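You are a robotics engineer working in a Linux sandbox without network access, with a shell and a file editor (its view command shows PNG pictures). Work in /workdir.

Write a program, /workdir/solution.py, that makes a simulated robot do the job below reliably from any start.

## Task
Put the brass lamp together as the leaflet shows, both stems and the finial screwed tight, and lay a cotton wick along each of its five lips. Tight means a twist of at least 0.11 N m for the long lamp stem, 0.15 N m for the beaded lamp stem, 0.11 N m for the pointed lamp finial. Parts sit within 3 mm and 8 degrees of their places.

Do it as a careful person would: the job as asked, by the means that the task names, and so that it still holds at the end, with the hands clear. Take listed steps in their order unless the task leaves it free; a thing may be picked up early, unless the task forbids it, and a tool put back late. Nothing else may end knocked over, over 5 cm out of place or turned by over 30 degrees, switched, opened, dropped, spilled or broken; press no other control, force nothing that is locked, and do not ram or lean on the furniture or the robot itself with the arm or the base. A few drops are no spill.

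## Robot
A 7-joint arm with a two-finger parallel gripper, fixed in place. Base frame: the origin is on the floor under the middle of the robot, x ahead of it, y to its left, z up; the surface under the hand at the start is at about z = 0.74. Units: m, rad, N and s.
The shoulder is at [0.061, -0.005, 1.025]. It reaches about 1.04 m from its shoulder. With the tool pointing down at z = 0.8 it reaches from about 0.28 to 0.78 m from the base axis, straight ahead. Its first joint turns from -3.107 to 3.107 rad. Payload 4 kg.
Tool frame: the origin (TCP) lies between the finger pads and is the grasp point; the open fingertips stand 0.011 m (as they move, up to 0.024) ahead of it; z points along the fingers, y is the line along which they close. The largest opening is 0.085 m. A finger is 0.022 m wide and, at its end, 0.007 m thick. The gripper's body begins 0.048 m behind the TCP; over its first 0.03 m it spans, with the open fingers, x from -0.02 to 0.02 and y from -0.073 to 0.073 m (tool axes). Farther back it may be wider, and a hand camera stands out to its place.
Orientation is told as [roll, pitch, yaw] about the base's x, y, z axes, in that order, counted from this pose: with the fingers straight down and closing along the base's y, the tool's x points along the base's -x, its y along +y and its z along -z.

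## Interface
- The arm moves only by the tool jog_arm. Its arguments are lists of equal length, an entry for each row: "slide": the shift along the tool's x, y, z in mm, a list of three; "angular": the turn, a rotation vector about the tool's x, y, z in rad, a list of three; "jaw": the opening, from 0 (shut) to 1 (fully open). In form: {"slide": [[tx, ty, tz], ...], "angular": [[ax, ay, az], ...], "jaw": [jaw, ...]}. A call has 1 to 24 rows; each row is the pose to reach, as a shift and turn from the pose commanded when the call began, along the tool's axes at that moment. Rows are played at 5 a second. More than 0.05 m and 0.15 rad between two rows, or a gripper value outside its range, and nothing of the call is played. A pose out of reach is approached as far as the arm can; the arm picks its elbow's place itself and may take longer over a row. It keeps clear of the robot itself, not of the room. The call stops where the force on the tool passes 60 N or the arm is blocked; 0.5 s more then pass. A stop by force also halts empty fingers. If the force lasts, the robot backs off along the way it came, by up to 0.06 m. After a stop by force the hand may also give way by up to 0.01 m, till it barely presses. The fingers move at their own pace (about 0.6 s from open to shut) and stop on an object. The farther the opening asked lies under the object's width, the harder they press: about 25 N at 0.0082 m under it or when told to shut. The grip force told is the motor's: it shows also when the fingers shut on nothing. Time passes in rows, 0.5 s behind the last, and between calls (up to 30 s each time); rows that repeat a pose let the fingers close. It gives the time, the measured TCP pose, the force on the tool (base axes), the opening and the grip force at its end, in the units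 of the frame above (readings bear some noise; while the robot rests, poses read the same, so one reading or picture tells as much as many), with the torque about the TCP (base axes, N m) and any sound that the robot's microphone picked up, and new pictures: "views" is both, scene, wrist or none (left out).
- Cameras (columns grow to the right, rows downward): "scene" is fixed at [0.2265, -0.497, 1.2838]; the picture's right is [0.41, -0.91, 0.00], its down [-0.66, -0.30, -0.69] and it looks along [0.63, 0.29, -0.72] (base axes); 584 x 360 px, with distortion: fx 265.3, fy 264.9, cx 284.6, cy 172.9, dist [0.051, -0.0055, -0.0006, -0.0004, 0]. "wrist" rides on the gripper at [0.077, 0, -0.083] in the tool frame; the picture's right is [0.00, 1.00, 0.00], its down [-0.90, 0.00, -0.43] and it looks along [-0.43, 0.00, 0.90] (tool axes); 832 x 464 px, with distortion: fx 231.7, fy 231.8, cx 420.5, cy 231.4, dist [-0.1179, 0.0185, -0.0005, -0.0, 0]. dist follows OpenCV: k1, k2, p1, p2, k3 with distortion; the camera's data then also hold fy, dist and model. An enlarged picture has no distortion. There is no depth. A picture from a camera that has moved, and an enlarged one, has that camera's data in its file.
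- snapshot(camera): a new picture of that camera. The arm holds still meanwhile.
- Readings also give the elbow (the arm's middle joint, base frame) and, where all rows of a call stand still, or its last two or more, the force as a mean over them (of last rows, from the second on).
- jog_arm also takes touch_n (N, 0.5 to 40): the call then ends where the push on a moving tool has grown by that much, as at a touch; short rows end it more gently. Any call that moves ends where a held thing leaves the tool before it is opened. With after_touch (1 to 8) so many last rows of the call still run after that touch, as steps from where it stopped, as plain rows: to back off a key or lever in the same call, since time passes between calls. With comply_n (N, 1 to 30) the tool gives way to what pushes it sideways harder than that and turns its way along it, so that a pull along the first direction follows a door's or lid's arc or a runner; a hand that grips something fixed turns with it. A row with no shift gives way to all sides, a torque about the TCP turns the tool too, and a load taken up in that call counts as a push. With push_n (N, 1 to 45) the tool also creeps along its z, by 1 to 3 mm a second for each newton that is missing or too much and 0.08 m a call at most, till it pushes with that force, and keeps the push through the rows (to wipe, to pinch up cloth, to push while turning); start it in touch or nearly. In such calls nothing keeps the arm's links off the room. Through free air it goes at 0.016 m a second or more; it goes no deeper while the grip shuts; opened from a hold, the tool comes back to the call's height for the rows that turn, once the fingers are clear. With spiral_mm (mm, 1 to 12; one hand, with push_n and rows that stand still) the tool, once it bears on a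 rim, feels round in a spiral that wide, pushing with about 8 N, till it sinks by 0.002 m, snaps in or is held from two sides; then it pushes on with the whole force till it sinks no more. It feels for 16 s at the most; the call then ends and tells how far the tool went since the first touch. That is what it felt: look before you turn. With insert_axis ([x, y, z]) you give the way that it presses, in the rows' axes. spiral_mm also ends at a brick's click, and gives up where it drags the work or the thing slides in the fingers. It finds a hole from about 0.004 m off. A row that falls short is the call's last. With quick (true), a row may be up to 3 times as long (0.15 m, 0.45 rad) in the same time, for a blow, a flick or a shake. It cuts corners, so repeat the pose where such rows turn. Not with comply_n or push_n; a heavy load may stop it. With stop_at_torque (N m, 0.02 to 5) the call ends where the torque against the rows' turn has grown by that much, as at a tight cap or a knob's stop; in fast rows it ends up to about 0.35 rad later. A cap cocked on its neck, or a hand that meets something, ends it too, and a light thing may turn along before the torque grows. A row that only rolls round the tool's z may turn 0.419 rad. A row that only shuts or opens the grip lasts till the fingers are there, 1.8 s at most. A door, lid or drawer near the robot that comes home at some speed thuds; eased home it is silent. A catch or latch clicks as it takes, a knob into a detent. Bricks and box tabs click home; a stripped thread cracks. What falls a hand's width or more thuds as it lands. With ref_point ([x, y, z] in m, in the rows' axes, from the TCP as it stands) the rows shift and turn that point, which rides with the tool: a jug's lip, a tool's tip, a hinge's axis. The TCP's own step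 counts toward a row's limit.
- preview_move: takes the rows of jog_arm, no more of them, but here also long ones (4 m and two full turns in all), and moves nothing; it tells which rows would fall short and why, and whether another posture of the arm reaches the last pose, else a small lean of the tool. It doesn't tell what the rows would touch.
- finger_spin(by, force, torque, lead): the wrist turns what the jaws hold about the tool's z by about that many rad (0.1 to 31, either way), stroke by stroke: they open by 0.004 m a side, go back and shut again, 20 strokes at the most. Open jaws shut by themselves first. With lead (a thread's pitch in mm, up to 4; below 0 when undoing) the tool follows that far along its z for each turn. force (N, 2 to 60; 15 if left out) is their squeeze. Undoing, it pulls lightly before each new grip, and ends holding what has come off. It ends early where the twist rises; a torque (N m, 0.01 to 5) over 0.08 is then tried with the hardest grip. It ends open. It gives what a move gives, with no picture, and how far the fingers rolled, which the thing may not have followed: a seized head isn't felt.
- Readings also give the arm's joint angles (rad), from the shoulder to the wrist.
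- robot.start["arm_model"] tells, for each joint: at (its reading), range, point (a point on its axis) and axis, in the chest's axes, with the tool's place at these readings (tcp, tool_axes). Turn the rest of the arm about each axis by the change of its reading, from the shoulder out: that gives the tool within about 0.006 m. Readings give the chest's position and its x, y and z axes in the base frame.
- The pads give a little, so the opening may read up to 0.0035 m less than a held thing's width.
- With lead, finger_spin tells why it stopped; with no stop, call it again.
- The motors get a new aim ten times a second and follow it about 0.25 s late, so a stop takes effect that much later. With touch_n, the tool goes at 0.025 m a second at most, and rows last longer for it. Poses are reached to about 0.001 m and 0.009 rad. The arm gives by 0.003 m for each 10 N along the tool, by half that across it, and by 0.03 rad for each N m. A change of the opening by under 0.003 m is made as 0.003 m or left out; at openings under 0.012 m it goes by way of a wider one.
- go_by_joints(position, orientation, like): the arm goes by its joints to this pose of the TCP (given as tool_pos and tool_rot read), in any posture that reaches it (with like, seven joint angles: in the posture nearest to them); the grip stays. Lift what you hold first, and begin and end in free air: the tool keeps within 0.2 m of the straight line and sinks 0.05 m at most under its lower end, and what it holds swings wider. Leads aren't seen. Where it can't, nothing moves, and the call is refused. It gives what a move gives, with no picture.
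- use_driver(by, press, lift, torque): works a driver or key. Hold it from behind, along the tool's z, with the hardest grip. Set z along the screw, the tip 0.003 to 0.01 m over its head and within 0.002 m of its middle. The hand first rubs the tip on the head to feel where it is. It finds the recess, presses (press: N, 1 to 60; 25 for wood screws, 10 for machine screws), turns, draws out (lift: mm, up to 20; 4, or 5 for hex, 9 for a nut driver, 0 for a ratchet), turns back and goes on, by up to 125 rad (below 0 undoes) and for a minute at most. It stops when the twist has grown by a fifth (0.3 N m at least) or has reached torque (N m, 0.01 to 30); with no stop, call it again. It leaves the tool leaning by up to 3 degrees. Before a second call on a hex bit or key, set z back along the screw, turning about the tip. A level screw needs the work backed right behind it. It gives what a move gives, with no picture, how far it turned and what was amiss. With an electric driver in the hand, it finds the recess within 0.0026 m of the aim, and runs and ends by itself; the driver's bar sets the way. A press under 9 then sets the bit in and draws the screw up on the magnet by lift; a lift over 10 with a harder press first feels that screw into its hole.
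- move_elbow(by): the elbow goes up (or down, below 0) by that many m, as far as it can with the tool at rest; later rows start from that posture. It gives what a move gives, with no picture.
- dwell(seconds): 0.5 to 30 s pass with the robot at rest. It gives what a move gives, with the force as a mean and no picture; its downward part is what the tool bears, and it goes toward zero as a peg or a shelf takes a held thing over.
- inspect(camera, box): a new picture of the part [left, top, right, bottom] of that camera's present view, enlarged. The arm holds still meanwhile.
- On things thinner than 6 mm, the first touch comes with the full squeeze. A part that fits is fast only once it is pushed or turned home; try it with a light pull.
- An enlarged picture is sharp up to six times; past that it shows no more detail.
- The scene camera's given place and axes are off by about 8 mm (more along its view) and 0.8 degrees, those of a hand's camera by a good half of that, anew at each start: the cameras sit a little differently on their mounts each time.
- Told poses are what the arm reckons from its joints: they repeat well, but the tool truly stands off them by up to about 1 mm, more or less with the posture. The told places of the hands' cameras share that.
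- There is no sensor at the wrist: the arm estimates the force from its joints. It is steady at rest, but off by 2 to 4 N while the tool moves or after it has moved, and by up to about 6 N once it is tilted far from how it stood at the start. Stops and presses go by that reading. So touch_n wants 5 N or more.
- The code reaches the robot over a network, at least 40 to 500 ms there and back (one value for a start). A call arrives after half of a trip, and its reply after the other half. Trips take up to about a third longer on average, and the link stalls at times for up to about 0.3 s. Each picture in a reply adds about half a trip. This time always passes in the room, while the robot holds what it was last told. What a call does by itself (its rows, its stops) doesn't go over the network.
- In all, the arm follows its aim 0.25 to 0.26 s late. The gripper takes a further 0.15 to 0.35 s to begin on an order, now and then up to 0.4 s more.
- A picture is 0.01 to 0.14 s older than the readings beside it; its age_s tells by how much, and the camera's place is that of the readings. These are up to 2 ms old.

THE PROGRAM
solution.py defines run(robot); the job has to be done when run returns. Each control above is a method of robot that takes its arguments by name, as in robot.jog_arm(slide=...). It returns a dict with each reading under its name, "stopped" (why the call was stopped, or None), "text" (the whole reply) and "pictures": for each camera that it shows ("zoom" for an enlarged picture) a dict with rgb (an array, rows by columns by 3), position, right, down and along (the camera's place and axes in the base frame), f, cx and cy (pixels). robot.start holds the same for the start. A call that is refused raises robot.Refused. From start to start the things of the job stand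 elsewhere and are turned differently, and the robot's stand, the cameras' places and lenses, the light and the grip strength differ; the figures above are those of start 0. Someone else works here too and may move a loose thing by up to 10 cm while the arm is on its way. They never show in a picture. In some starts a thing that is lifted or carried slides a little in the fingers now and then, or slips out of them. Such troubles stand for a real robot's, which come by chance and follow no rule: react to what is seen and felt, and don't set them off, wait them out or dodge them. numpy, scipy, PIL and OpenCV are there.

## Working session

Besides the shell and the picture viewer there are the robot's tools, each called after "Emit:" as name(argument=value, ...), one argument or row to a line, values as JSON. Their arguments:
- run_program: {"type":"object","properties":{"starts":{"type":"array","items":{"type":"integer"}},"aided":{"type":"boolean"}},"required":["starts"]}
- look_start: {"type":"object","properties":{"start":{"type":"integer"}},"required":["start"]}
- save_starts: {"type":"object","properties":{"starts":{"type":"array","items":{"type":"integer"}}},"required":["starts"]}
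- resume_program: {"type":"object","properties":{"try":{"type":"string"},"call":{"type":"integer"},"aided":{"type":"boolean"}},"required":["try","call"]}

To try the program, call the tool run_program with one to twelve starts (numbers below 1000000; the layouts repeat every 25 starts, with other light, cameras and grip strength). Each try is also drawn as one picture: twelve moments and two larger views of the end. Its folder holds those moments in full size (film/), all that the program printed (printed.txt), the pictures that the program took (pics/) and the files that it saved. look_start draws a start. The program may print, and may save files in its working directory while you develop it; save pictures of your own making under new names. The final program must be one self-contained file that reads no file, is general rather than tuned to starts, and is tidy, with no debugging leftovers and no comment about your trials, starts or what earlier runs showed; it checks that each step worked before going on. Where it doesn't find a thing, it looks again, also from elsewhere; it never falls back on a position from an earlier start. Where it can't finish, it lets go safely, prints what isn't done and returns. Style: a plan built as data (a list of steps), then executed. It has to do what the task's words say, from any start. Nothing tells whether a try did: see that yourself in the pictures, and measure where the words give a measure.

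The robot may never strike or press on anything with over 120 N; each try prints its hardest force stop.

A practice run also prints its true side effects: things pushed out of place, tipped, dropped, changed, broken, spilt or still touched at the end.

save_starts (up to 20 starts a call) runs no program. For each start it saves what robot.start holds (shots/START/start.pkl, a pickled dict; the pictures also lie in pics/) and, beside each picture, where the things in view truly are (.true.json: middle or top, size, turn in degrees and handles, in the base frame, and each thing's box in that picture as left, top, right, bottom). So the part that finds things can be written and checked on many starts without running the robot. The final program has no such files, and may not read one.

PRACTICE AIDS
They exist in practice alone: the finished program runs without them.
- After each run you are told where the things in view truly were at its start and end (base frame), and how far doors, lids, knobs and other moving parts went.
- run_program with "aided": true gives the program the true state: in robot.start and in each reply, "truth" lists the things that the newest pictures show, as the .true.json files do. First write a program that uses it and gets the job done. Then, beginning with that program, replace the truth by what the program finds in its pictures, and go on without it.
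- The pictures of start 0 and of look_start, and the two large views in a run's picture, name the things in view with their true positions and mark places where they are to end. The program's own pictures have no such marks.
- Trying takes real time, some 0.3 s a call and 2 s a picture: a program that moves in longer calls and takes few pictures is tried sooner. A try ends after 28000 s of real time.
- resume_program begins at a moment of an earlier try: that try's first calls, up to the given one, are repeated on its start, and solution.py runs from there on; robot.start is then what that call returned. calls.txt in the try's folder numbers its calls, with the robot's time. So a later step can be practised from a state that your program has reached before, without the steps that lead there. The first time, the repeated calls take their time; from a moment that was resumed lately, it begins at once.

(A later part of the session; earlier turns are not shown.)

```bash
cd /workdir; cat dev/p3_job.py
```

```text
# ---------------------------------------------------------------- the job

# Heights: of the part's seat over the table, of the thread it runs down, and, over its own underside, of the
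# place where the pads press it and of the lowest place that the fingertips may reach.
Part = namedtuple('Part', 'shape seat thread pinch tips width')
PARTS = {
    'long stem': Part(LONG_STEM, seat=42 * MM, thread=3.7 * MM, pinch=50 * MM, tips=32 * MM, width=30 * MM),
    'ring': Part(RING, seat=110 * MM, thread=0, pinch=8 * MM, tips=2.2 * MM, width=56 * MM),
    'beaded stem': Part(BEADED_STEM, seat=126 * MM, thread=3.7 * MM, pinch=52 * MM, tips=39 * MM, width=28 * MM),
    'dish': Part(DISH, seat=182 * MM, thread=0, pinch=13 * MM, tips=6.5 * MM, width=23 * MM),
    'bowl': Part(BOWL, seat=200 * MM, thread=0, pinch=21 * MM, tips=15 * MM, width=23 * MM),
    'finial': Part(FINIAL, seat=226 * MM, thread=7 * MM, pinch=26 * MM, tips=14 * MM, width=27 * MM),
}
THREAD_PITCH = 1.25 * MM
RACK_HEIGHT = 21 * MM
LIP_SLOPE = 0.17
LIP_MIDDLE = np.array([39.3, 0, 12.3]) * MM
LIP_TIP = np.array([59, 0, 16]) * MM - LIP_MIDDLE
LEAFLET_LEAN = 0.33
SLANT = 0.6
FREE_AIR = [0.42, 0.0, TABLE + 0.42]
STATIONS = [(0.58, 0.0, 0.0), (0.56, -0.25, 0.0), (0.56, 0.25, 0.0), (0.40, 0.0, 0.0), (0.55, -0.1, 1.4), (0.55, 0.1, -1.4),
            (0.38, -0.3, 0.7), (0.38, 0.3, -0.7)]
YAWS = np.arange(36) * np.pi / 18


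def hand_spheres(opening):
    """Middles (tool frame) and radii of spheres that cover the gripper and its camera."""
    side, tip = opening / 2 / MM, finger_reach(opening) / MM
    half = [(0, side + 2, tip - 11, 11), (0, side + 5, 0, 13), (0, side + 10, -20, 18), (0, side + 16, -40, 22),
            (0, 48, -65, 26), (77, 25, -90, 28)]
    spheres = np.array(half + [(x, -y, z, r) for x, y, z, r in half]
                       + [(0, 0, -95, 45), (0, 0, -150, 50), (0, 0, -220, 50), (45, 0, -100, 30)]) * MM
    return spheres[:, :3], spheres[:, 3]


def box_round(shape, pose, margin):
    """Points that take in the shape at the pose, with a margin."""
    points = pose.apply(np.vstack(shape.patches))
    return np.vstack([points + margin * heading(k * np.pi / 2) for k in range(4)])


def upright(position, yaw=0.0):
    return Pose(position, turn(yaw * UP))


def grip(part, pose, yaw, pitch):
    """The hand that takes the part at that yaw about its axis, with the fingers pitched against the axis."""
    R = turn_onto(UP, pose.axis) @ turn(yaw * UP) @ FINGERS_DOWN @ turn([0, pitch, 0])
    if pose.tilt < LYING:
        pinch, up, room = pose.apply(part.pinch * UP), pose.axis, part.pinch - part.tips
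    else:
        pinch, up, room = pose.apply(part.shape.middle), UP, 9 * MM
    bite = (room - 11 * MM * abs(up @ R[:, 0])) / -(up @ R[:, 2])
    return Pose(pinch + R[:, 2] * (bite - finger_reach(part.width)), R)


def pointing(pose):
    """The heading of a lying thing's axis."""
    return np.arctan2(pose.axis[1], pose.axis[0])


def amiss(lies):
    """How far a wick, at that pose in its lip's frame, is off its place: 1 is as far as it may be."""
    return max(np.linalg.norm(lies.apply(WICK.middle)) / (3 * MM), np.arccos(min(lies.axis[0], 1)) / np.radians(8))


class Job:
    def __init__(self, robot):
        self.robot, self.arm = robot, Arm(robot)
        self.shapes = {'lamp': Stack([(FOOT, Pose([0, 0, 0]))]), **{name: part.shape for name, part in PARTS.items()}}
        self.shapes.update({f'wick {k + 1}': WICK for k in range(5)})
        self.places, self.laid, self.tried, self.nudges = {}, {}, [], []
        self.stations = deque(STATIONS)
        self.table, self.back = TABLE, 0.0
        self.held = self.hold = self.first_hold = self.home = None

    # ---- getting about

    def obstacles(self, *but):
        clouds = [pose.apply(np.vstack(self.shapes[name].patches)) for name, pose in self.places.items() if name not in but]
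        return np.vstack(clouds + [[[0, 0, 0]]])

    def judge(self, opening, *but):
        """A cost for hand poses: it grows near things, the table, the leaflet, the arm's limits and grips already tried."""
        arm, things = self.arm, cKDTree(self.obstacles(*but))
        middles, radii = hand_spheres(opening)

        def cost(hand):
            spheres, wrist = hand.apply(middles), arm.wrist_angle(hand)
            height = spheres[:, 2] - self.table
            room = np.min(np.minimum.reduce([things.query(spheres)[0], self.back + LEAFLET_LEAN * height - spheres[:, 0],
                                             np.where(radii > 20 * MM, height + 15 * MM, 1.0)]) - radii)
            alike = np.array([hand.R[:, 1] @ old.R[:, 1] for old in self.tried if np.linalg.norm(hand.p - old.p) < 0.03])
            return (100 * max(0.025 - room, 0) + arm.strain(hand) + np.sum(alike ** 4 + 0.3 * alike)
                    + 0.1 * abs(wrist) + 0.05 * abs(wrist - arm.reply['joint angles'][6]))

        return cost

    def hang(self, hand):
        """How far the gripper and its load reach down under the TCP."""
        middles, radii = hand_spheres(self.arm.opening)
        load = self.hold.apply(np.vstack(self.shapes[self.held].patches)) if self.held else middles
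        return max(np.max(radii - middles @ hand.R[2]), np.max(-load @ hand.R[2]))

    def travel(self, goal, opening=None):
        """Up, across over everything on the way, and down to the goal."""
        arm = self.arm
        points, way = self.obstacles(), flat(goal.p - arm.hand.p)
        if np.linalg.norm(way) < 10 * MM and np.linalg.norm(turn_vector(goal.R @ arm.hand.R.T)) < 0.2:
            return arm.go(goal, opening=opening)
        nearest = arm.hand.p + np.clip((points - arm.hand.p) @ way / (way @ way + 1e-9), 0, 1)[:, None] * way
        near = np.linalg.norm((points - nearest)[:, :2], axis=1) < 0.15
        unseen = max(0.112, 0 if 'lamp' in self.places else self.shapes['lamp'].height)
        level = np.max(points[near, 2], initial=self.table + unseen) + 0.02 + max(self.hang(arm.hand), self.hang(goal))
        rise, cross = (hand.shifted(UP * max(level - hand.p[2], 0)) for hand in (arm.hand, goal))
        arm.go(arm.drawn_in(rise), arm.drawn_in(cross), goal, opening=opening)

    # ---- finding things

    def survey(self, *wanted, enough=all):
        """Looks over the table, from one station after another, until the wanted things are found."""
        arm = self.arm
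        for x, y, swing in list(self.stations):
            station = hand_pose([x, y, self.table], arm.bearing([x, y, 0]) + np.pi + swing)
            height = max(0.35, self.shapes['lamp'].height + self.hang(station) + 0.025)
            self.travel(arm.drawn_in(station.shifted(height * UP)), None if self.held else FULL_OPENING)
            wide = arm.look()
            for colour in {self.shapes[name].colour for name in wanted}:
                for points in self.patches(wide, colour):
                    self.identify(wide, points, colour)
            if enough(name in self.places for name in wanted):
                return
        raise Trouble('not found: ' + ', '.join(name for name in wanted if name not in self.places))

    def patches(self, wide, colour):
        """The patches of that colour on the table; a stray wick may also lie in the bowl."""
        yield from blobs(wide, colour, self.table + 15 * MM)
        if colour == 'cotton':
            bowl = self.place_of('lamp').apply((PARTS['bowl'].seat + 15 * MM) * UP)
            yield from (points for points in blobs(wide, colour, bowl[2]) if np.linalg.norm(points.mean(0) - bowl) < BOWL.radius)

    def identify(self, wide, points, colour):
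        """Takes a closer look at a patch of colour that is not accounted for, and notes what lies there."""
        missing = {shape: name for name, shape in self.shapes.items()
                   if shape.colour == colour and name not in self.places and name != self.held}.values()
        known = [(self.shapes[name], pose) for name, pose in self.places.items() if self.shapes[name].colour == colour]
        if (not missing or not 0.3 < np.linalg.norm(points.mean(0)[:2]) < 0.95
                or screened(points, wide.camera.p, known + self.screens()).mean() > 0.6):
            return
        view = self.arm.zoom(np.vstack([points + 20 * MM * heading(k * np.pi / 2) for k in range(4)]))
        ranked = sorted(((score, name, pose) for name in missing for score, pose in guesses(view, self.shapes[name], points)),
                        key=lambda guess: -guess[0])
        fits = [(name, locate(view, self.shapes[name], pose, 4 * MM, self.screens()))
                for score, name, pose in ranked[:4] if score > max(0.45, ranked[0][0] - 0.2)]
        for name, found in sorted(fits, key=lambda entry: (0.35 - entry[1].quality) * entry[1].count):
            shape = self.shapes[name]
            middle = found.pose.apply(shape.middle)
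            flatten = np.eye(3) - 0.85 * np.outer(*[unit(middle - view.camera.p)] * 2)
            apart = all(np.linalg.norm(flatten @ (pose.apply(other.middle) - middle))
                        > 0.7 * (other.radius + shape.radius) + 4 * MM for other, pose in known)
            if believed(view, shape, found) and apart and name not in self.places:
                self.places[name] = raised_to(self.table, view, shape, found.pose)
                self.back = max(self.back, middle[0] + shape.radius + 15 * MM)

    def screens(self):
        return [(self.shapes[self.held], self.arm.hand @ self.hold)] if self.held else []

    def place_of(self, name):
        if name not in self.places:
            self.survey(name)
        return self.places[name]

    def sight(self, name, reach=15 * MM):
        """Measures anew where the thing is, from where the hand stands; forgets it if it is no longer there."""
        shape, pose = self.shapes[name], self.places.pop(name)
        view = self.arm.zoom(box_round(shape, pose, reach))
        found = locate(view, shape, pose, reach)
        if found.quality < SURE and not believed(view, shape, found):
            self.stations.rotate(-1)
            raise Trouble(f'the {name} is not where it was')
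        self.places[name] = found.pose
        return view

    def measure(self, name, hand, rise, opening):
        """Comes down to the given rise over the grip, and fixes the thing's place from two pictures on the way."""
        arm, shape = self.arm, self.shapes[name]
        high, cost, points = hand().shifted(rise + 30 * MM * UP), self.judge(opening), box_round(shape, self.places[name], 4 * MM)
        asides = [arm.drawn_in(high.shifted(flat(high.R @ [back, side, 0]) * MM)) for side in (50, -50) for back in (0, -30)]

        def worth(aside):
            way, shown = aside.p - high.p, arm.framing(aside, opening).shows(points).mean()
            return 5 * shown + 80 * min(abs(way @ high.R[:, 1]), 40 * MM) - 20 * np.linalg.norm(way) - cost(aside)

        self.travel(max(asides, key=worth), opening)
        self.tried.append(hand())
        far = self.sight(name, 25 * MM)
        first = self.places[name]
        arm.go(arm.drawn_in(hand().shifted(rise + 30 * MM * UP)), hand().shifted(rise))
        near = self.sight(name, 10 * MM)
        starts = triangulated(shape, near, self.places[name], far, first) + [self.places[name]]
        found = best_of(fit([near, far], shape, start, [4 * MM] * 3 + [0.1, 0.1, 0.2], 2 * MM) for start in starts)
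        if found.quality < FAIR or np.linalg.norm(found.pose.apply(shape.middle) - first.apply(shape.middle)) > 20 * MM:
            raise Trouble(f'the {name} has moved')
        self.places[name] = levelled([near, far], shape, found).pose

    def look_around(self):
        self.arm.untangle(FREE_AIR)
        self.survey('lamp', *PARTS)

    def calibrate_camera(self):
        """Finds how the hand camera sits on its mount, from pictures of the foot taken all round it."""
        arm, views = self.arm, []
        for ahead, left, up, wrist, lean in [(0, 0.1, 0.23, 2.0, 0), (0, -0.1, 0.23, 2.0, 0), (0, 0, 0.16, 2.0, 0),
                                             (0, 0, 0.16, 0.7, 0), (0, 0, 0.16, -0.7, 0), (0, 0, 0.16, -2.0, 0),
                                             (0, 0.06, 0.17, -1.6, -0.35), (0, -0.06, 0.17, -1.6, 0.35),
                                             (-0.06, 0, 0.17, -1.6, 0.35j), (0, -0.05, 0.16, -1.6, 0)]:
            position = self.place_of('lamp').p + [ahead, left, up]
            self.travel(arm.drawn_in(hand_pose(position, arm.bearing(position) + np.pi + wrist, [lean.real, -lean.imag, 0])))
            view = self.sight('lamp')
            views.append((view, self.places['lamp']))
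        pose = Pose(np.median([own.p for _, own in views], axis=0))
        for _ in range(3):
            arm.mount, pose = calibrate(views, FOOT, pose, arm.mount)
            for view, _ in views:
                view.camera = view.told @ arm.mount
            views = [(view, fit([view], FOOT, pose, [4 * MM] * 3 + [0.003, 0.003, 0]).pose) for view, _ in views]
        if max(np.linalg.norm(flat(own.p - pose.p)) for _, own in views) > 1 * MM:
            arm.mount = Pose([0, 0, 0])
            raise Trouble('the pictures of the foot do not agree')
        self.places['lamp'], self.table = pose, pose.p[2]

    # ---- taking, holding and letting go

    def close_on(self, name, width, tolerance):
        """Shuts the fingers on the thing and lifts it a little."""
        arm, opening = self.arm, self.arm.opening
        arm.jaws(0)
        if abs(arm.width - width) > tolerance:
            arm.jaws(opening)
            raise Trouble(f'the fingers did not close on the {name}')
        self.held, self.home = name, self.places.pop(name)
        self.hold = self.first_hold = arm.hand.inverse() @ self.home
        arm.go(arm.hand.shifted(UP * 30 * MM), pace=0.01)

    def reach_round(self, name, hand, rise):
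        """Brings the open fingers down round the part."""
        arm = self.arm
        arm.settle(hand.shifted(rise))
        if not arm.feel_to(hand, force=8, pace=5 * MM):
            self.tried.append(hand)
            raise Trouble(f'the fingers met something on their way to the {name}')
        arm.settle(hand)

    def pick(self, name, choices):
        """Takes the part with the best of the (yaw, pitch) choices; a lying part's yaws count from its heading."""
        arm, part = self.arm, PARTS[name]
        opening, lying = part.width + 13 * MM, self.places[name].tilt > LYING
        cost = self.judge(opening, name)

        def hand(yaw, pitch):
            return grip(part, self.places[name], yaw + lying * pointing(self.places[name]), pitch)

        def rise(*choice):
            return -55 * MM * hand(*choice).axis if lying else self.places[name].axis * (part.shape.height - part.tips + 16 * MM)

        choice = min(choices, key=lambda c: cost(hand(*c)) + arm.strain(hand(*c).shifted(rise(*c))) + 2 * np.arccos(-hand(*c).axis[2]))
        self.measure(name, lambda: hand(*choice), rise(*choice), opening)
        self.reach_round(name, hand(*choice), rise(*choice))
< truncated lines 272-377 >
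...        key=lambda yaw: cost(hand_for(yaw, stud + 25 * MM)) + cost(hand_for(yaw, part.seat)))
        self.travel(aside(yaw))
        self.check_hold()
        self.sight_lamp()
        arm.go(hand_for(yaw, stud + 25 * MM), hand_for(yaw, stud + 10 * MM), pace=0.02)
        self.check_hold()
        arm.settle(hand_for(yaw, stud + 5 * MM), self.hold.p)
        arm.feel_to(hand_for(yaw, part.seat + part.thread), beyond=5 * MM, pace=1.5 * MM)
        self.check_hold()
        off = (arm.hand @ self.hold).p - self.places['lamp'].p - (part.seat + part.thread) * UP
        if abs(off[2]) > 2.5 * MM or np.linalg.norm(flat(off)) > 1.8 * MM:
            raise Trouble(f'the {name} does not go onto the stud')
        self.let_go(12 * MM)

    def on_stud(self, name):
        """Looks at the lamp aslant; gives the part's pose on it, over its seat, or None if it is not there."""
        arm, part, lamp = self.arm, PARTS[name], self.place_of('lamp')
        seat = lamp.p + part.seat * UP
        expected = self.places.pop(name, Pose(seat))
        level = self.table + max(self.shapes['lamp'].height, part.seat + part.shape.height) + 40 * MM
        hands = [hand_pose(flat(lamp.p) + level * UP - 40 * MM * heading(yaw), yaw) for yaw in YAWS]
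        self.travel(arm.drawn_in(min(hands, key=self.judge(FULL_OPENING))), FULL_OPENING)
        view = self.sight_lamp((part.shape, expected))
        seat = self.places['lamp'].p + part.seat * UP
        swings = sorted(np.arange(-0.6, 0.62, 0.08), key=abs) if part.shape.period else [0]
        found = best_of(fit([view], part.shape, upright(seat + rise * UP, expected.yaw + swing),
                            [0.4 * MM, 0.4 * MM, 5 * MM, 0.01, 0.01, 0.1])
                        for swing in swings for rise in (0, 3.5 * MM, 7 * MM))
        return found.pose.shifted(-seat) if found.quality > FAIR else None

    def tighten(self, name, gap, twist_needed):
        """Spins the part down the gap to its seat, until it takes well over the twist that is needed."""
        arm, part = self.arm, PARTS[name]
        pose = self.places[name] = Pose(self.places['lamp'].p + UP * (part.seat + gap))
        opening, rise = part.width + 13 * MM, UP * (part.shape.height - part.tips + 10 * MM)
        hand = min((grip(part, pose, yaw, 0) for yaw in YAWS), key=self.judge(opening, name, 'lamp'))
        self.travel(arm.drawn_in(hand.shifted(rise)), opening)
        self.reach_round(name, hand, rise)
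        spare, tight = -2 * np.pi * gap / THREAD_PITCH, False
        while not tight and spare < 30:
            torque = twist_needed + (0.16 if spare < 8 else 0.08)
            reply = arm.note(self.robot.finger_spin(by=24, force=15, torque=torque, lead=THREAD_PITCH / MM))
            arm.aim, arm.opening = arm.hand, arm.width
            spare += max(reply['fingers rolled'], 2)
            tight = 'rose to the torque' in (reply['stopped'] or '')
        arm.go(arm.drawn_in(arm.hand.shifted(rise)), pace=0.012)
        if not tight:
            raise Trouble(f'the {name} does not come tight')

    def fit_part(self, name, twist_needed=0.0):
        """Puts the part on the lamp, unless it is on the stud already, and screws it tight if it has a thread."""
        part = PARTS[name]
        sits = None if self.held or self.away(name) else self.on_stud(name)
        if sits is None:
            if not self.held:
                self.take(name)
            self.put_on(name)
            sits = self.on_stud(name)
        if sits is not None and part.thread:
            self.tighten(name, np.clip(sits.p[2], 0, part.thread), twist_needed)
            sits = self.on_stud(name)
        if sits is None or abs(sits.p[2]) > 2.2 * MM or sits.tilt > 0.08:
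            raise Trouble(f'the {name} is not seen on its seat')
        member = self.shapes.pop(name), upright(part.seat * UP, sits.yaw - self.places['lamp'].yaw)
        self.shapes['lamp'] = Stack(self.shapes['lamp'].members + [member])

    def away(self, name):
        """Whether the thing is known to be somewhere else than on the lamp."""
        return name in self.places and np.linalg.norm(flat(self.places[name].p - self.place_of('lamp').p)) > 20 * MM

    # ---- wicks

    def wicks(self):
        """The names of the wicks that are not yet laid."""
        return [name for name, shape in self.shapes.items() if shape is WICK and name not in self.laid.values()]

    def wick_grip(self, name, end, pitch, roll):
        """The hand that pinches the wick, its camera on the side of that end; a fingertip corner dips between the rails."""
        pose = self.places[name]
        along, middle = pose.axis * end, pose.apply(WICK.middle)
        across = unit(np.cross(along, UP))
        on_rails = abs(middle[2] - self.table - RACK_HEIGHT) < 3 * MM and abs(along[2]) < 0.1
        corner = [7.5 * MM, 0, 2.5 * MM + on_rails * min(17 * pitch, 3) * MM]
        frame = Pose(middle, np.c_[along, across, np.cross(along, across)] @ turn([roll, 0, 0]))
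        return frame @ Pose(corner, turn([0, -pitch, 0])) @ Pose([-11 * MM, 0, -finger_reach(5 * MM)])

    def lip(self, number):
        """The frame of a lip's wick: its middle, with x outward along it. Lip 0 points away from the robot."""
        bowl = self.place_of('lamp') @ next(pose for shape, pose in self.shapes['lamp'].members if shape is BOWL)
        farthest = self.arm.bearing(bowl.p) + wrap(bowl.yaw - self.arm.bearing(bowl.p), BOWL.period)
        return upright(bowl.p, farthest + BOWL.period * number) @ Pose(LIP_MIDDLE, turn([0, -LIP_SLOPE, 0]))

    def over_lip(self, number, hold):
        """The hand that holds the wick in line with the lip, its fingertips just clear of the bowl's rim."""
        lip, along = self.lip(number), hold.axis * np.sign(hold.axis[0])
        R = lip.R @ np.diag([1, -1, -1]) @ turn_onto(along, np.array([1.0, 0, 0]))
        hand = Pose(lip.apply([1.2 * MM, 0, 0]) - R @ hold.apply(WICK.middle), R)
        tip = hand.apply([11 * MM, 0, finger_reach(5 * MM)])
        return hand.shifted(UP * (self.table + PARTS['bowl'].seat + 19 * MM - tip[2]))

    def ease_down(self, hand, point=(0, 0, 0)):
        """Comes down the last few millimetres to the pose, and stops short where the fingertips touch."""
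        arm = self.arm
        arm.settle(hand.shifted(7 * MM * UP), point)
        if arm.feel(-7 * MM * UP, 6, pace=1.5 * MM):
            arm.move(arm.hand.shifted(0.5 * MM * UP))

    def take_wick(self, number):
        arm, opening = self.arm, 16 * MM
        if not any(name in self.places for name in self.wicks()):
            self.survey(*self.wicks(), enough=any)
        loose = [name for name in self.wicks() if name in self.places]
        judge, lamp = self.judge(opening, *loose), cKDTree(self.obstacles(*loose))
        middles, radii = hand_spheres(opening)

        def cost(choice):
            name, _, pitch, roll = choice
            hand = self.wick_grip(*choice)
            laying = self.over_lip(number, hand.inverse() @ self.places[name]).shifted(20 * MM * UP)
            return (judge(hand) + arm.strain(laying) + abs(pitch - LIP_SLOPE) + 4 * abs(roll)
                    - 10 * np.linalg.norm(flat(self.places[name].p)))

        def clear(hand):
            spheres = hand.apply(middles) + np.arange(4)[:, None, None] * 20 * MM * UP
            return np.min(lamp.query(spheres)[0] - radii) > -1.5 * MM

        choices = itertools.product(loose, (1, -1), np.arange(0.1, 0.56, 0.07), np.arange(-4, 5) * 0.04)
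        choices = [choice for choice in choices if clear(self.wick_grip(*choice))]
        if not choices:
            self.places = {name: pose for name, pose in self.places.items() if name not in loose}
            self.stations.rotate(-1)
            raise Trouble('the fingers cannot get at the wick')
        name, end, pitch, roll = min(choices, key=cost)
        outward = self.places[name].axis * end

        def hand():
            return self.wick_grip(name, np.sign(self.places[name].axis @ outward), pitch, roll)

        self.measure(name, hand, 28 * MM * UP, opening)
        if not (clear(hand()) and arm.feel_to(hand().shifted(7 * MM * UP), pace=5 * MM)):
            raise Trouble('something is in the way to the wick')
        self.ease_down(hand())
        self.close_on(name, 5.5 * MM, 2.5 * MM)
        centred = turn_onto(self.hold.axis, unit(self.hold.axis * [1, 0, 1])) @ self.hold.R
        self.hold = Pose(self.hold.apply(WICK.middle) * [1, 0, 1] - centred @ WICK.middle, centred)

    def check_wick_hold(self):
        """Measures, against the bowl, how far along the held wick sits in the fingers."""
        arm, pose = self.arm, self.arm.hand @ self.hold
        view = arm.zoom(box_round(WICK, pose, 10 * MM))
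        found = best_of((fit([view], WICK, pose.shifted(slide * pose.axis), [4 * MM, 0.5 * MM, 0.3 * MM, 0, 0.02, 0.02], 3 * MM,
                             axes=arm.hand.R) for slide in (0, 5 * MM, -5 * MM)), FAIR)
        if found.quality > FAIR:
            self.hold = self.hold.shifted(self.hold.axis * ((found.pose.p - pose.p) @ pose.axis))

    def put_in_lip(self, number):
        """Brings the held wick in from the side, clear of the finial, and lets it go just over the lip."""
        arm, hand, name = self.arm, self.over_lip(number, self.hold), self.held
        outward = unit(flat(self.lip(number).R[:, 0]))
        aside = min((side * 50 * MM * np.cross(UP, outward) for side in (1, -1)), key=lambda shift: arm.stretch(hand.shifted(shift)))
        self.travel(arm.drawn_in(hand.shifted(aside + 85 * MM * UP)))
        self.sight_lamp()
        hand = self.over_lip(number, self.hold)
        near = hand.shifted(6 * MM * outward + 18 * MM * UP)
        arm.go(arm.drawn_in(near.shifted(aside + 10 * MM * UP)), near, hand.shifted(7 * MM * UP), pace=0.02)
        self.sight_lamp()
        self.check_wick_hold()
        self.ease_down(self.over_lip(number, self.hold), self.hold.apply(WICK.middle))
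        self.let_go(6.5 * MM)
        del self.places[name]
        arm.go(near, opening=0.06)

    def in_lip(self, number):
        """Looks at the lip; gives the pose of the wick that lies along it, in the lip's frame, or None."""
        arm, lip = self.arm, self.lip(number)
        self.travel(arm.drawn_in(hand_pose(lip.p + 115 * MM * UP, lip.yaw + np.pi)), 0.06)
        self.sight_lamp()
        lip = self.lip(number)
        pose = lip @ Pose([-WICK.height / 2, 0, 0], turn([0, np.pi / 2, 0]))
        view = arm.zoom(box_round(WICK, pose, 15 * MM))
        starts = (overlap(view, WICK, nudged(pose, np.r_[0, 0, 0, swing * UP], WICK.middle), 10 * MM)[1] for swing in (0, 0.12, -0.12))
        found = best_of(fit([view], WICK, start, [4 * MM, 4 * MM, 0.5 * MM, 0, 0.02, 0.1], axes=lip.R) for start in starts)
        return lip.inverse() @ found.pose if believed(view, WICK, found) else None

    def push_end(self, number, opening, start, goal):
        """Moves the fingertips from start to goal, given in a level frame at the lip's middle, just over the lip's tip."""
        arm, lip = self.arm, self.lip(number)
        start, goal = (hand_pose(upright(lip.p, lip.yaw).apply([x, y, LIP_TIP[2] + finger_reach(opening)]), lip.yaw + np.pi)
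                       for x, y in (start, goal))
        arm.go(start.shifted(30 * MM * UP), pace=0.02)
        arm.go(start.shifted(10 * MM * UP), opening=opening, pace=0.01)
        self.ease_down(start)
        arm.feel(flat(goal.p - arm.hand.p), 6, pace=1 * MM)
        arm.go(arm.hand.shifted(0.3 * (start.p - goal.p)), arm.hand.shifted(0.5 * (start.p - goal.p) + 20 * MM * UP), pace=0.005)

    def nudge_wick(self, number, lies):
        """Pushes the wick's outer end inward or to the lip's middle, whichever helps more; tells whether either does."""
        x, y, z = lies.apply(WICK.height * UP)
        flush = WICK.height / 2 + 0.3 * MM
        pushed_in = lies.shifted([min(flush - x, 0), 0, 0])
        centred = Pose(lies.p - [0.8 * MM, 0, 0], turn_onto(lies.axis, unit([x, 0, z] - lies.p)) @ lies.R)
        if min(amiss(pushed_in), amiss(centred)) > amiss(lies) - 0.1:
            return False
        if amiss(pushed_in) < amiss(centred):
            self.push_end(number, 0, (x + 14 * MM, y), (flush + 11 * MM, y))
        else:
            x = max(x - 6 * MM, LIP_TIP[0]) + 11 * MM
            self.push_end(number, 12 * MM, (x, y), (x, -3.5 * MM * np.sign(y)))
        return True

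    def lay_wick(self, number):
        """Lays a wick along the lip, unless one lies there already; gives its pose in the lip's frame."""
        self.places.pop(self.laid.pop(number, None), None)
        lies = None if all(name in self.places for name in self.wicks()) else self.in_lip(number)
        if lies is None:
            self.take_wick(number)
            self.put_in_lip(number)
            lies = self.in_lip(number)
        while lies and amiss(lies) > 0.75 and self.nudges.count(number) < 4 and self.nudge_wick(number, lies):
            self.nudges.append(number)
            lies = self.in_lip(number)
        if lies is None:
            raise Trouble('the wick is not seen in the lip')
        self.laid[number] = next(name for name in self.wicks() if name not in self.places)
        self.places[self.laid[number]] = self.lip(number) @ lies
        return lies

    def look_over(self):
        """Sees once more that every wick lies in its place, and takes the hand away."""
        off = sum(amiss(self.lay_wick(number)) > 1 for number in range(5))
        self.travel(hand_pose([0.4, self.places['lamp'].p[1], self.table + 0.36], np.pi))
        if off:
            raise Trouble(f'{off} of the wicks lie off their places')


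PLAN = [
    ('find the parts', Job.look_around, ()),
    ('calibrate the camera', Job.calibrate_camera, ()),
    ('screw the long stem onto the foot', Job.fit_part, ('long stem', 0.11)),
    ('slide the ring on', Job.fit_part, ('ring',)),
    ('screw the beaded stem on', Job.fit_part, ('beaded stem', 0.15)),
    ('slide the dish on', Job.fit_part, ('dish',)),
    ('slide the bowl on', Job.fit_part, ('bowl',)),
    ('screw the finial on', Job.fit_part, ('finial', 0.11)),
    *((f'lay a wick along lip {k + 1}', Job.lay_wick, (lip,)) for k, lip in enumerate((2, 3, 1, 4, 0))),
    ('see that every wick lies in its place', Job.look_over, ()),
]
ATTEMPTS = 10


def attempt(job, step, *arguments):
    """Runs the step; gives what went wrong, or None."""
    try:
        step(job, *arguments)
    except (Trouble, job.robot.Refused) as trouble:
        return trouble


def run(robot):
    job = Job(robot)
    for k, (text, step, arguments) in enumerate(PLAN):
        for left in reversed(range(ATTEMPTS)):
            trouble = attempt(job, step, *arguments)
            if trouble is None:
                break
            print(f'{text}: {trouble}')
            any(attempt(job, Job.recover, left % 2) is None for _ in range(3))
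        else:
            print('Not done: ' + '; '.join(text for text, _, _ in PLAN[k:]))
            return
```

```bash
cd /workdir; sed -n 268,382p dev/p3_job.py
```

```text
        choice = min(choices, key=lambda c: cost(hand(*c)) + arm.strain(hand(*c).shifted(rise(*c))) + 2 * np.arccos(-hand(*c).axis[2]))
        self.measure(name, lambda: hand(*choice), rise(*choice), opening)
        self.reach_round(name, hand(*choice), rise(*choice))
        self.close_on(name, part.width, 4 * MM)
        self.check_hold()

    def stand_up(self, name):
        """Sets a fallen part on its base, on the table before the lamp; if need be it is first laid there to suit the arm."""
        part, lamp = PARTS[name], self.place_of('lamp').p
        cost, things = self.judge(part.width + 13 * MM, name), cKDTree(self.obstacles(name)[:, :2])
        spots = [np.array([x, lamp[1] + y, self.table]) for x in (0.39, 0.43) for y in (-0.1, 0, 0.1)]

        def slanted(pose):
            return cost(grip(part, pose, pointing(pose), -SLANT))

        def resting(pose):
            """The pose at each spot and yaw, with the cost of leaving the held part there."""
            for spot, yaw in itertools.product(spots, YAWS):
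                turned = upright([0, 0, 0], yaw) @ pose
                lowest = turned.apply(np.vstack(part.shape.patches))[:, 2].min()
                there = turned.shifted(spot - flat(turned.apply(part.shape.middle)) - lowest * UP)
                yield cost(there @ self.hold.inverse()) + 50 * max(0.1 - things.query(spot[:2])[0], 0), there

        if slanted(self.places[name]) > 1.5:
            self.pick(name, [(yaw, side * np.pi / 2 + lean) for yaw, side in ((0, -1), (np.pi, 1)) for lean in np.arange(-4, 5) * 0.1])
            self.set_down(min(resting(self.home), key=lambda entry: entry[0] + slanted(entry[1]))[1])
        self.pick(name, [(0, -SLANT)])
        self.set_down(min(resting(Pose([0, 0, 0])), key=lambda entry: entry[0])[1])

    def take(self, name):
        if self.place_of(name).tilt > LYING:
            self.stand_up(name)
        self.pick(name, itertools.product(YAWS, np.arange(-8, 9) * 0.05))

    def check_hold(self):
        """Measures how the held part sits in the fingers."""
        arm, part = self.arm, PARTS[self.held]
        shape, pose, pinch = part.shape, arm.hand @ self.hold, part.pinch * UP
        view = arm.zoom(np.vstack([box_round(shape, pose.shifted(-drop * UP), 8 * MM) for drop in (0, 15 * MM)]))
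        across, swivel = arm.hand.R[:, 0], pose.axis if shape.period else arm.hand.R[:, 1]
        slides = sorted(itertools.product(range(13), (0, -1, 1), range(-3, 4)), key=np.linalg.norm)
        fits = (fit([view], shape, nudged(pose, np.r_[3 * MM * (aside * across - drop * UP), 0.08 * swing * swivel], pinch),
                    [4 * MM, 0.5 * MM, 4 * MM, 0.03, 0.1, 0.1], axes=arm.hand.R) for drop, aside, swing in slides)
        found = best_of(itertools.islice(fits, 14))
        if found.quality < 0.6:
            found = best_of(itertools.chain([found], fits))
        if found.quality < FAIR:
            raise Trouble(f'the {self.held} is not seen in the fingers')
        self.hold = arm.hand.inverse() @ found.pose
        if np.linalg.norm(self.hold.apply(pinch) - self.first_hold.apply(pinch)) > 5 * MM:
            raise Trouble(f'the {self.held} has slid in the fingers')

    def let_go(self, gap):
        """Opens the fingers by the gap and draws them up clear of what they held."""
        arm, name = self.arm, self.held
        self.places[name], self.held = arm.hand @ self.hold, None
        arm.jaws(min(arm.width + gap, FULL_OPENING))
        top = self.places[name].apply(np.vstack(self.shapes[name].patches))[:, 2].max()
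        arm.go(arm.drawn_in(arm.hand.shifted(UP * (top + 35 * MM - arm.hand.p[2]))), pace=0.012)

    def set_down(self, pose):
        """Lowers the held thing to the pose until it touches, and lets go."""
        hand = pose @ self.hold.inverse()
        self.travel(hand.shifted(35 * MM * UP))
        self.arm.feel_to(hand, beyond=3 * MM)
        self.let_go(12 * MM)

    def recover(self, keep):
        """Brings the hand into free air. What it holds is put back, unless it may be kept and is well held."""
        arm = self.arm
        if self.held:
            arm.jaws(0)
            if arm.width < 2 * MM:
                self.held = None
            elif not (keep and self.held in PARTS and self.home.tilt < LYING and attempt(self, Job.check_hold) is None):
                return self.set_down(self.home)
        arm.move(arm.drawn_in(arm.hand.shifted(UP * np.clip(self.table + 0.35 - arm.hand.p[2], 0, 60 * MM))), pace=0.012)
        arm.untangle(FREE_AIR)

    # ---- building

    def sight_lamp(self, *screens):
        """Measures anew where the top of the lamp stands; forgets the lamp if it is no longer there."""
        lamp, pose = self.shapes['lamp'], self.places.pop('lamp')
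        view = self.arm.zoom(np.vstack([box_round(*thing, 5 * MM) for thing in ((lamp, pose), *screens)]))
        spread, top = [3 * MM, 3 * MM, 0.3 * MM, 0.002, 0.002, 0.1], lamp.height * UP
        swings = sorted(np.arange(-0.6, 0.62, 0.06), key=abs) if lamp.period else [0]
        found = best_of((fit([view], lamp, pose @ upright([0, 0, 0], swing), spread, 2 * MM, [*screens, *self.screens()], top)
                         for swing in swings), 0.68)
        if found.quality < 0.38:
            raise Trouble('the lamp is not where it was')
        self.places['lamp'] = upright(flat(found.pose.apply(top)) + self.table * UP, found.pose.yaw if lamp.period else 0)
        return view

    def put_on(self, name):
        """Lowers the held part over the stud until it rests on its seat or on the start of its thread."""
        arm, part, stud = self.arm, PARTS[name], self.shapes['lamp'].height

        def hand_for(yaw, height):
            return upright(self.places['lamp'].p + height * UP, yaw) @ self.hold.inverse()

        def aside(yaw):
            hand = hand_for(yaw, stud + 25 * MM)
            return arm.drawn_in(hand.shifted(-75 * MM * unit(flat(hand.R[:, 0]))))

        lip = arm.bearing(self.place_of('lamp').p)
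        cost = self.judge(arm.width, 'lamp')
        yaw = min(lip + np.arange(5) * BOWL.period if part.shape.period else YAWS,
                  key=lambda yaw: cost(hand_for(yaw, stud + 25 * MM)) + cost(hand_for(yaw, part.seat)))
        self.travel(aside(yaw))
        self.check_hold()
        self.sight_lamp()
        arm.go(hand_for(yaw, stud + 25 * MM), hand_for(yaw, stud + 10 * MM), pace=0.02)
        self.check_hold()
```

```bash
cd /workdir; cat dev/p2_arm.py; cat dev/p1b_parts.py
```

```text
# ---------------------------------------------------------------- the arm

FULL_OPENING = 0.085
UPPER_ARM, FOREARM, WRIST_LENGTH = 0.42, 0.314, 0.31
WRIST_REACH, WRIST_BEND = 0.715, 1.96
ELBOW_UP = [0, 0.3, 0, 1.4, 0, 1.4, 0]


class Trouble(Exception):
    """A step did not come out as it should."""


def hand_pose(position, yaw, lean=(0.0, 0.0, 0.0)):
    """The tool with its fingers down; at yaw 0 its camera is on the side of -x."""
    return Pose(position, turn(lean) @ turn(yaw * UP) @ FINGERS_DOWN)


def yaw_and_lean(hand):
    lean = turn_onto(-UP, hand.axis)
    return Pose(hand.p, lean.T @ hand.R @ FINGERS_DOWN).yaw, turn_vector(lean)


class Arm:
    """Moves the tool to poses in the base frame and takes the hand camera's pictures."""

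    def __init__(self, robot):
        self.robot = robot
        self.mount = Pose([0, 0, 0])
        self.shoulder = np.add(robot.start['chest position'], robot.start['arm_model']['point'][1])
        self.note(robot.start)
        self.aim, self.opening = self.hand, min(self.width, FULL_OPENING)
        self.lens = View(robot.start['pictures']['wrist'])
        self.bracket = self.hand.inverse() @ self.lens.told
        pixels = self.lens.colours[::4, ::4].reshape(-1, 3)
        plain = pixels[(pixels.min(1) > 0.75 * pixels.max(1)) & (pixels.min(1) > 30)]
        self.grey = np.median(plain / plain[:, 1:2], axis=0) if len(plain) else np.ones(3)

    def note(self, reply):
        self.reply = reply
        self.hand = Pose(reply['tool_pos'], Rotation.from_euler('xyz', reply['tool_rot']).as_matrix() @ FINGERS_DOWN)
        self.width, self.force = reply['width'], np.array(reply.get('mean force', reply['wrist_force']))
        return reply

    def bearing(self, position):
        return np.arctan2(*(position - self.shoulder)[1::-1])

    def wrist_angle(self, hand):
        """About where the last joint stands at this pose."""
        return wrap(yaw_and_lean(hand)[0] - self.bearing(hand.p) - np.pi)

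    def stretch(self, hand):
        return np.linalg.norm(hand.p - WRIST_LENGTH * hand.axis - self.shoulder)

    def wrist_joints(self, hand):
        """The angles of the last three joints at this pose, with the elbow up."""
        to_wrist, length = unit(hand.p - WRIST_LENGTH * hand.axis - self.shoulder), self.stretch(hand)
        droop = np.arccos(np.clip((length ** 2 + FOREARM ** 2 - UPPER_ARM ** 2) / (2 * length * FOREARM), -1, 1))
        level = unit(np.cross(UP, to_wrist))
        forearm = turn(level * droop) @ to_wrist
        hinge = unit(np.cross(forearm, hand.axis))
        return (np.arctan2(np.cross(hinge, level) @ forearm, level @ hinge), np.arccos(np.clip(forearm @ hand.axis, -1, 1)),
                np.arctan2(hinge @ hand.R[:, 0], -hinge @ hand.R[:, 1]))

    def overreach(self, hand):
        """Grows from 0 where the arm is near its full stretch or its wrist is bent as far as it goes."""
        return 300 * max(self.stretch(hand) - WRIST_REACH, 0) + 20 * max(self.wrist_joints(hand)[1] - WRIST_BEND, 0)

    def strain(self, hand):
        """A cost that grows where the arm overreaches, is folded up, or has its wrist straight or twisted to a limit."""
        swivel, bend, roll = np.abs(self.wrist_joints(hand))
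        return (self.overreach(hand) + 100 * max(0.36 - self.stretch(hand), 0) + 10 * max(0.3 - bend, 0)
                + 5 * max(swivel - 1.3, 0) + 5 * max(max(roll, abs(self.wrist_angle(hand))) - 2.5, 0))

    def drawn_in(self, hand):
        """The pose, brought as much nearer to the robot as the arm makes it necessary."""
        for _ in range(100):
            if not self.overreach(hand):
                break
            hand = hand.shifted(-3 * MM * heading(self.bearing(hand.p)))
        return hand

    def play(self, poses, **options):
        """Runs through the poses; tells whether a touch or a stop ended that early."""
        while poses:
            rows, poses = poses[:21], poses[21:]
            steps = [self.aim.inverse() @ pose for pose in rows]
            reply = self.note(self.robot.jog_arm(
                slide=[(step.p / MM).tolist() for step in steps],
                angular=[turn_vector(step.R).tolist() for step in steps],
                jaw=[self.opening / FULL_OPENING] * len(rows), views='none', **options))
            if reply['stopped'] or 'out of reach' in reply['text']:
                self.aim = self.hand
                return True
            self.aim = rows[-1]
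        return False

    def line(self, start, goal, pace, wrist):
        """Poses from start, where the last joint is at wrist, straight to goal, easing in and out."""
        (yaw, lean), (_, goal_lean) = yaw_and_lean(start), yaw_and_lean(goal)
        here = wrist + wrap(self.wrist_angle(start) - wrist)
        swing = self.wrist_angle(goal) - here + self.bearing(goal.p) - self.bearing(start.p)
        if abs(wrap(swing)) < 0.3 and abs(here + wrap(swing)) < 3.5:
            swing = wrap(swing)
        rows = max(np.linalg.norm(goal.p - start.p) / pace, np.hypot(swing, np.linalg.norm(goal_lean - lean)) / 0.125)
        speeds = np.array([1.0] if rows <= 0.5 else [0.5] + [1.0] * int(np.ceil(rows - 1)) + [0.5])
        poses = [hand_pose(start.p + s * (goal.p - start.p), yaw + s * swing, lean + s * (goal_lean - lean))
                 for s in np.cumsum(speeds) / speeds.sum()]
        return poses, here + swing - self.bearing(goal.p) + self.bearing(start.p)

    def move(self, *goals, pace=0.04, opening=None, rest=3, **options):
        """Goes straight from goal to goal; tells whether it was stopped on the way."""
        self.opening = self.opening if opening is None else opening
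        poses, start, wrist = [], self.aim, self.reply['joint angles'][6]
        for goal in goals:
            part, wrist = self.line(start, goal, pace, wrist)
            poses, start = poses + part, goal
        return self.play(poses + poses[-1:] * rest, **options)

    def go(self, *goals, **options):
        """A move through free air; it also takes up half of what the arm stands off its aim."""
        off = self.aim.inverse() @ self.hand
        self.aim = self.aim @ Pose(off.p / 2, turn(turn_vector(off.R) / 2))
        if self.move(*goals, **options):
            raise Trouble(self.reply['stopped'] or 'a pose is out of reach')

    def settle(self, goal, point=(0, 0, 0)):
        """Goes to a near goal until the point (tool frame) is as close to its place as the arm can bring it."""
        for tolerance in np.array([0.3, 0.4, 0.5, 0.6, 0.7]) * MM:
            if (np.linalg.norm(self.hand.apply(point) - goal.apply(point)) < tolerance
                    and np.linalg.norm(turn_vector(self.hand.R @ goal.R.T)) < 0.012):
                break
            self.go(goal, pace=0.02)

    def feel(self, shift, force, pace=2 * MM):
        """Shifts the tool until it touches something; tells whether it did."""
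        return self.move(self.aim.shifted(shift), pace=pace, rest=0, touch_n=force)

    def feel_to(self, goal, beyond=0.0, force=6, pace=2 * MM):
        """Feels its way to the goal or a little beyond; a touch well before it has to be felt again, more firmly."""
        way = unit(goal.p - self.aim.p)
        for push in (force, force + 4):
            touched = self.feel(way * ((goal.p - self.aim.p) @ way + beyond), push, pace)
            if not touched or (goal.p - self.hand.p) @ way < 2.5 * MM:
                return True
        return False

    def untangle(self, position):
        """Brings the elbow up and the wrist the right way round, if they are not, at a position in free air."""
        joints = self.reply['joint angles']
        if joints[5] < 0 or abs(joints[2]) > 1.2:
            raised = self.drawn_in(self.hand.shifted(UP * (position[2] - self.hand.p[2])))
            self.move(raised, Pose(position, self.hand.R))
            self.note(self.robot.go_by_joints(position=position, orientation=[0, 0, np.pi], like=ELBOW_UP))
            self.aim = self.hand

    def jaws(self, opening):
        self.opening = opening
        self.play([self.aim] * 4)

    def view(self, picture):
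        """The picture, placed by the tool's reading so that what it shows lies in the tool's own reckoning."""
        view = View(picture, self.hand, self.width, self.grey)
        view.told.p = self.hand.p + view.told.R @ self.bracket.R.T @ self.bracket.p
        view.camera = view.told @ self.mount
        return view

    def look(self):
        return self.view(self.robot.snapshot(camera='wrist')['pictures']['wrist'])

    def framing(self, hand, opening):
        """The hand camera as it would stand at that pose."""
        frame = copy.copy(self.lens)
        frame.camera, frame.hand, frame.width = hand @ self.bracket @ self.mount, hand, opening
        return frame

    def zoom(self, points):
        """An enlarged picture that takes in the points."""
        frame = self.framing(self.hand, self.width)
        pixels = frame.project(points)
        low, high = pixels.min(0), pixels.max(0)
        half = frame.size * np.clip(np.max((high - low + 16) / frame.size), 1 / 6, 0.7) / 2
        middle = np.clip((low + high) / 2, half, frame.size - half)
        box = [int(v) for v in np.r_[middle - half, middle + half]]
        view = self.view(self.robot.inspect(camera='wrist', box=box)['pictures']['zoom'])
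        view.distance = view.camera.p[2] - points[:, 2].mean()
        return view


# ---------------------------------------------------------------- the lamp

FOOT = Turned([(0, 0), (63.6, 0), (63.7, 5.4), (57.9, 7.3), (56.7, 11.2), (40, 19), (24, 27), (17.5, 35), (19.6, 36.3),
               (19.6, 42), (3.9, 42), (3.9, 48.5), (2.9, 49.6), (0, 49.6)], [9])
LONG_STEM = Turned([(0, 0), (16.9, 0), (16.9, 10.7), (11, 14.4), (14.9, 24), (14.9, 40), (9.8, 55.5), (14.9, 60),
                    (14.9, 67.8), (3.9, 68), (3.9, 90.2), (3, 91.5), (0, 91.5)], [2, 8])
RING = Turned([(4.5, 0), (14, 0), (26.1, 2), (28, 4), (28, 12), (26.1, 14), (12, 16), (4.5, 16), (4.5, 0)], [4, 7])
BEADED_STEM = Turned([(0, 0), (14.9, 0), (14.9, 10.8), (10, 14.5), (13.1, 18.6), (9, 23.5), (13.1, 28.7), (9, 34),
                      (13.1, 38.9), (9, 44), (13.9, 48.8), (13.9, 55.8), (3.9, 56), (3.9, 106.2), (3, 107.5),
                      (0, 107.5)], [2, 11])
DISH = Turned([(4.5, 0), (25, 0), (36, 3), (40.1, 8.9), (34, 5), (11.5, 3), (11.5, 18), (4.5, 18), (4.5, 0)], [6, 7])
BOWL = Star([(0, 62.1, 13.5), (2, 61.9, 13.5), (3, 61.7, 13.7), (4, 60.6, 14.3), (5, 59.3, 15.1), (6, 58.1, 15.9),
             (8, 55.6, 16.9), (10, 52.9, 16.9), (12, 50.5, 17), (15, 47.5, 17.2), (18, 45.9, 17.2), (22, 44.2, 17.1),
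             (26, 42.8, 17.1), (31, 42, 17.2), (36, 41.6, 17.2)],
            Turned([(4.5, 0), (11.5, 0), (11.5, 6), (11.5, 26), (4.5, 26), (4.5, 0)], [3, 4]))
FINIAL = Turned([(0, 0), (12.9, 0), (12.9, 10.8), (8.2, 14.3), (13.4, 22), (13.4, 31), (6.6, 43.9), (8, 48.2),
                 (3.9, 54), (0.9, 66), (0, 66)], [2])
WICK = Turned([(0, 0), (2.6, 0), (2.6, 47), (0, 47)], [], 'cotton')
```

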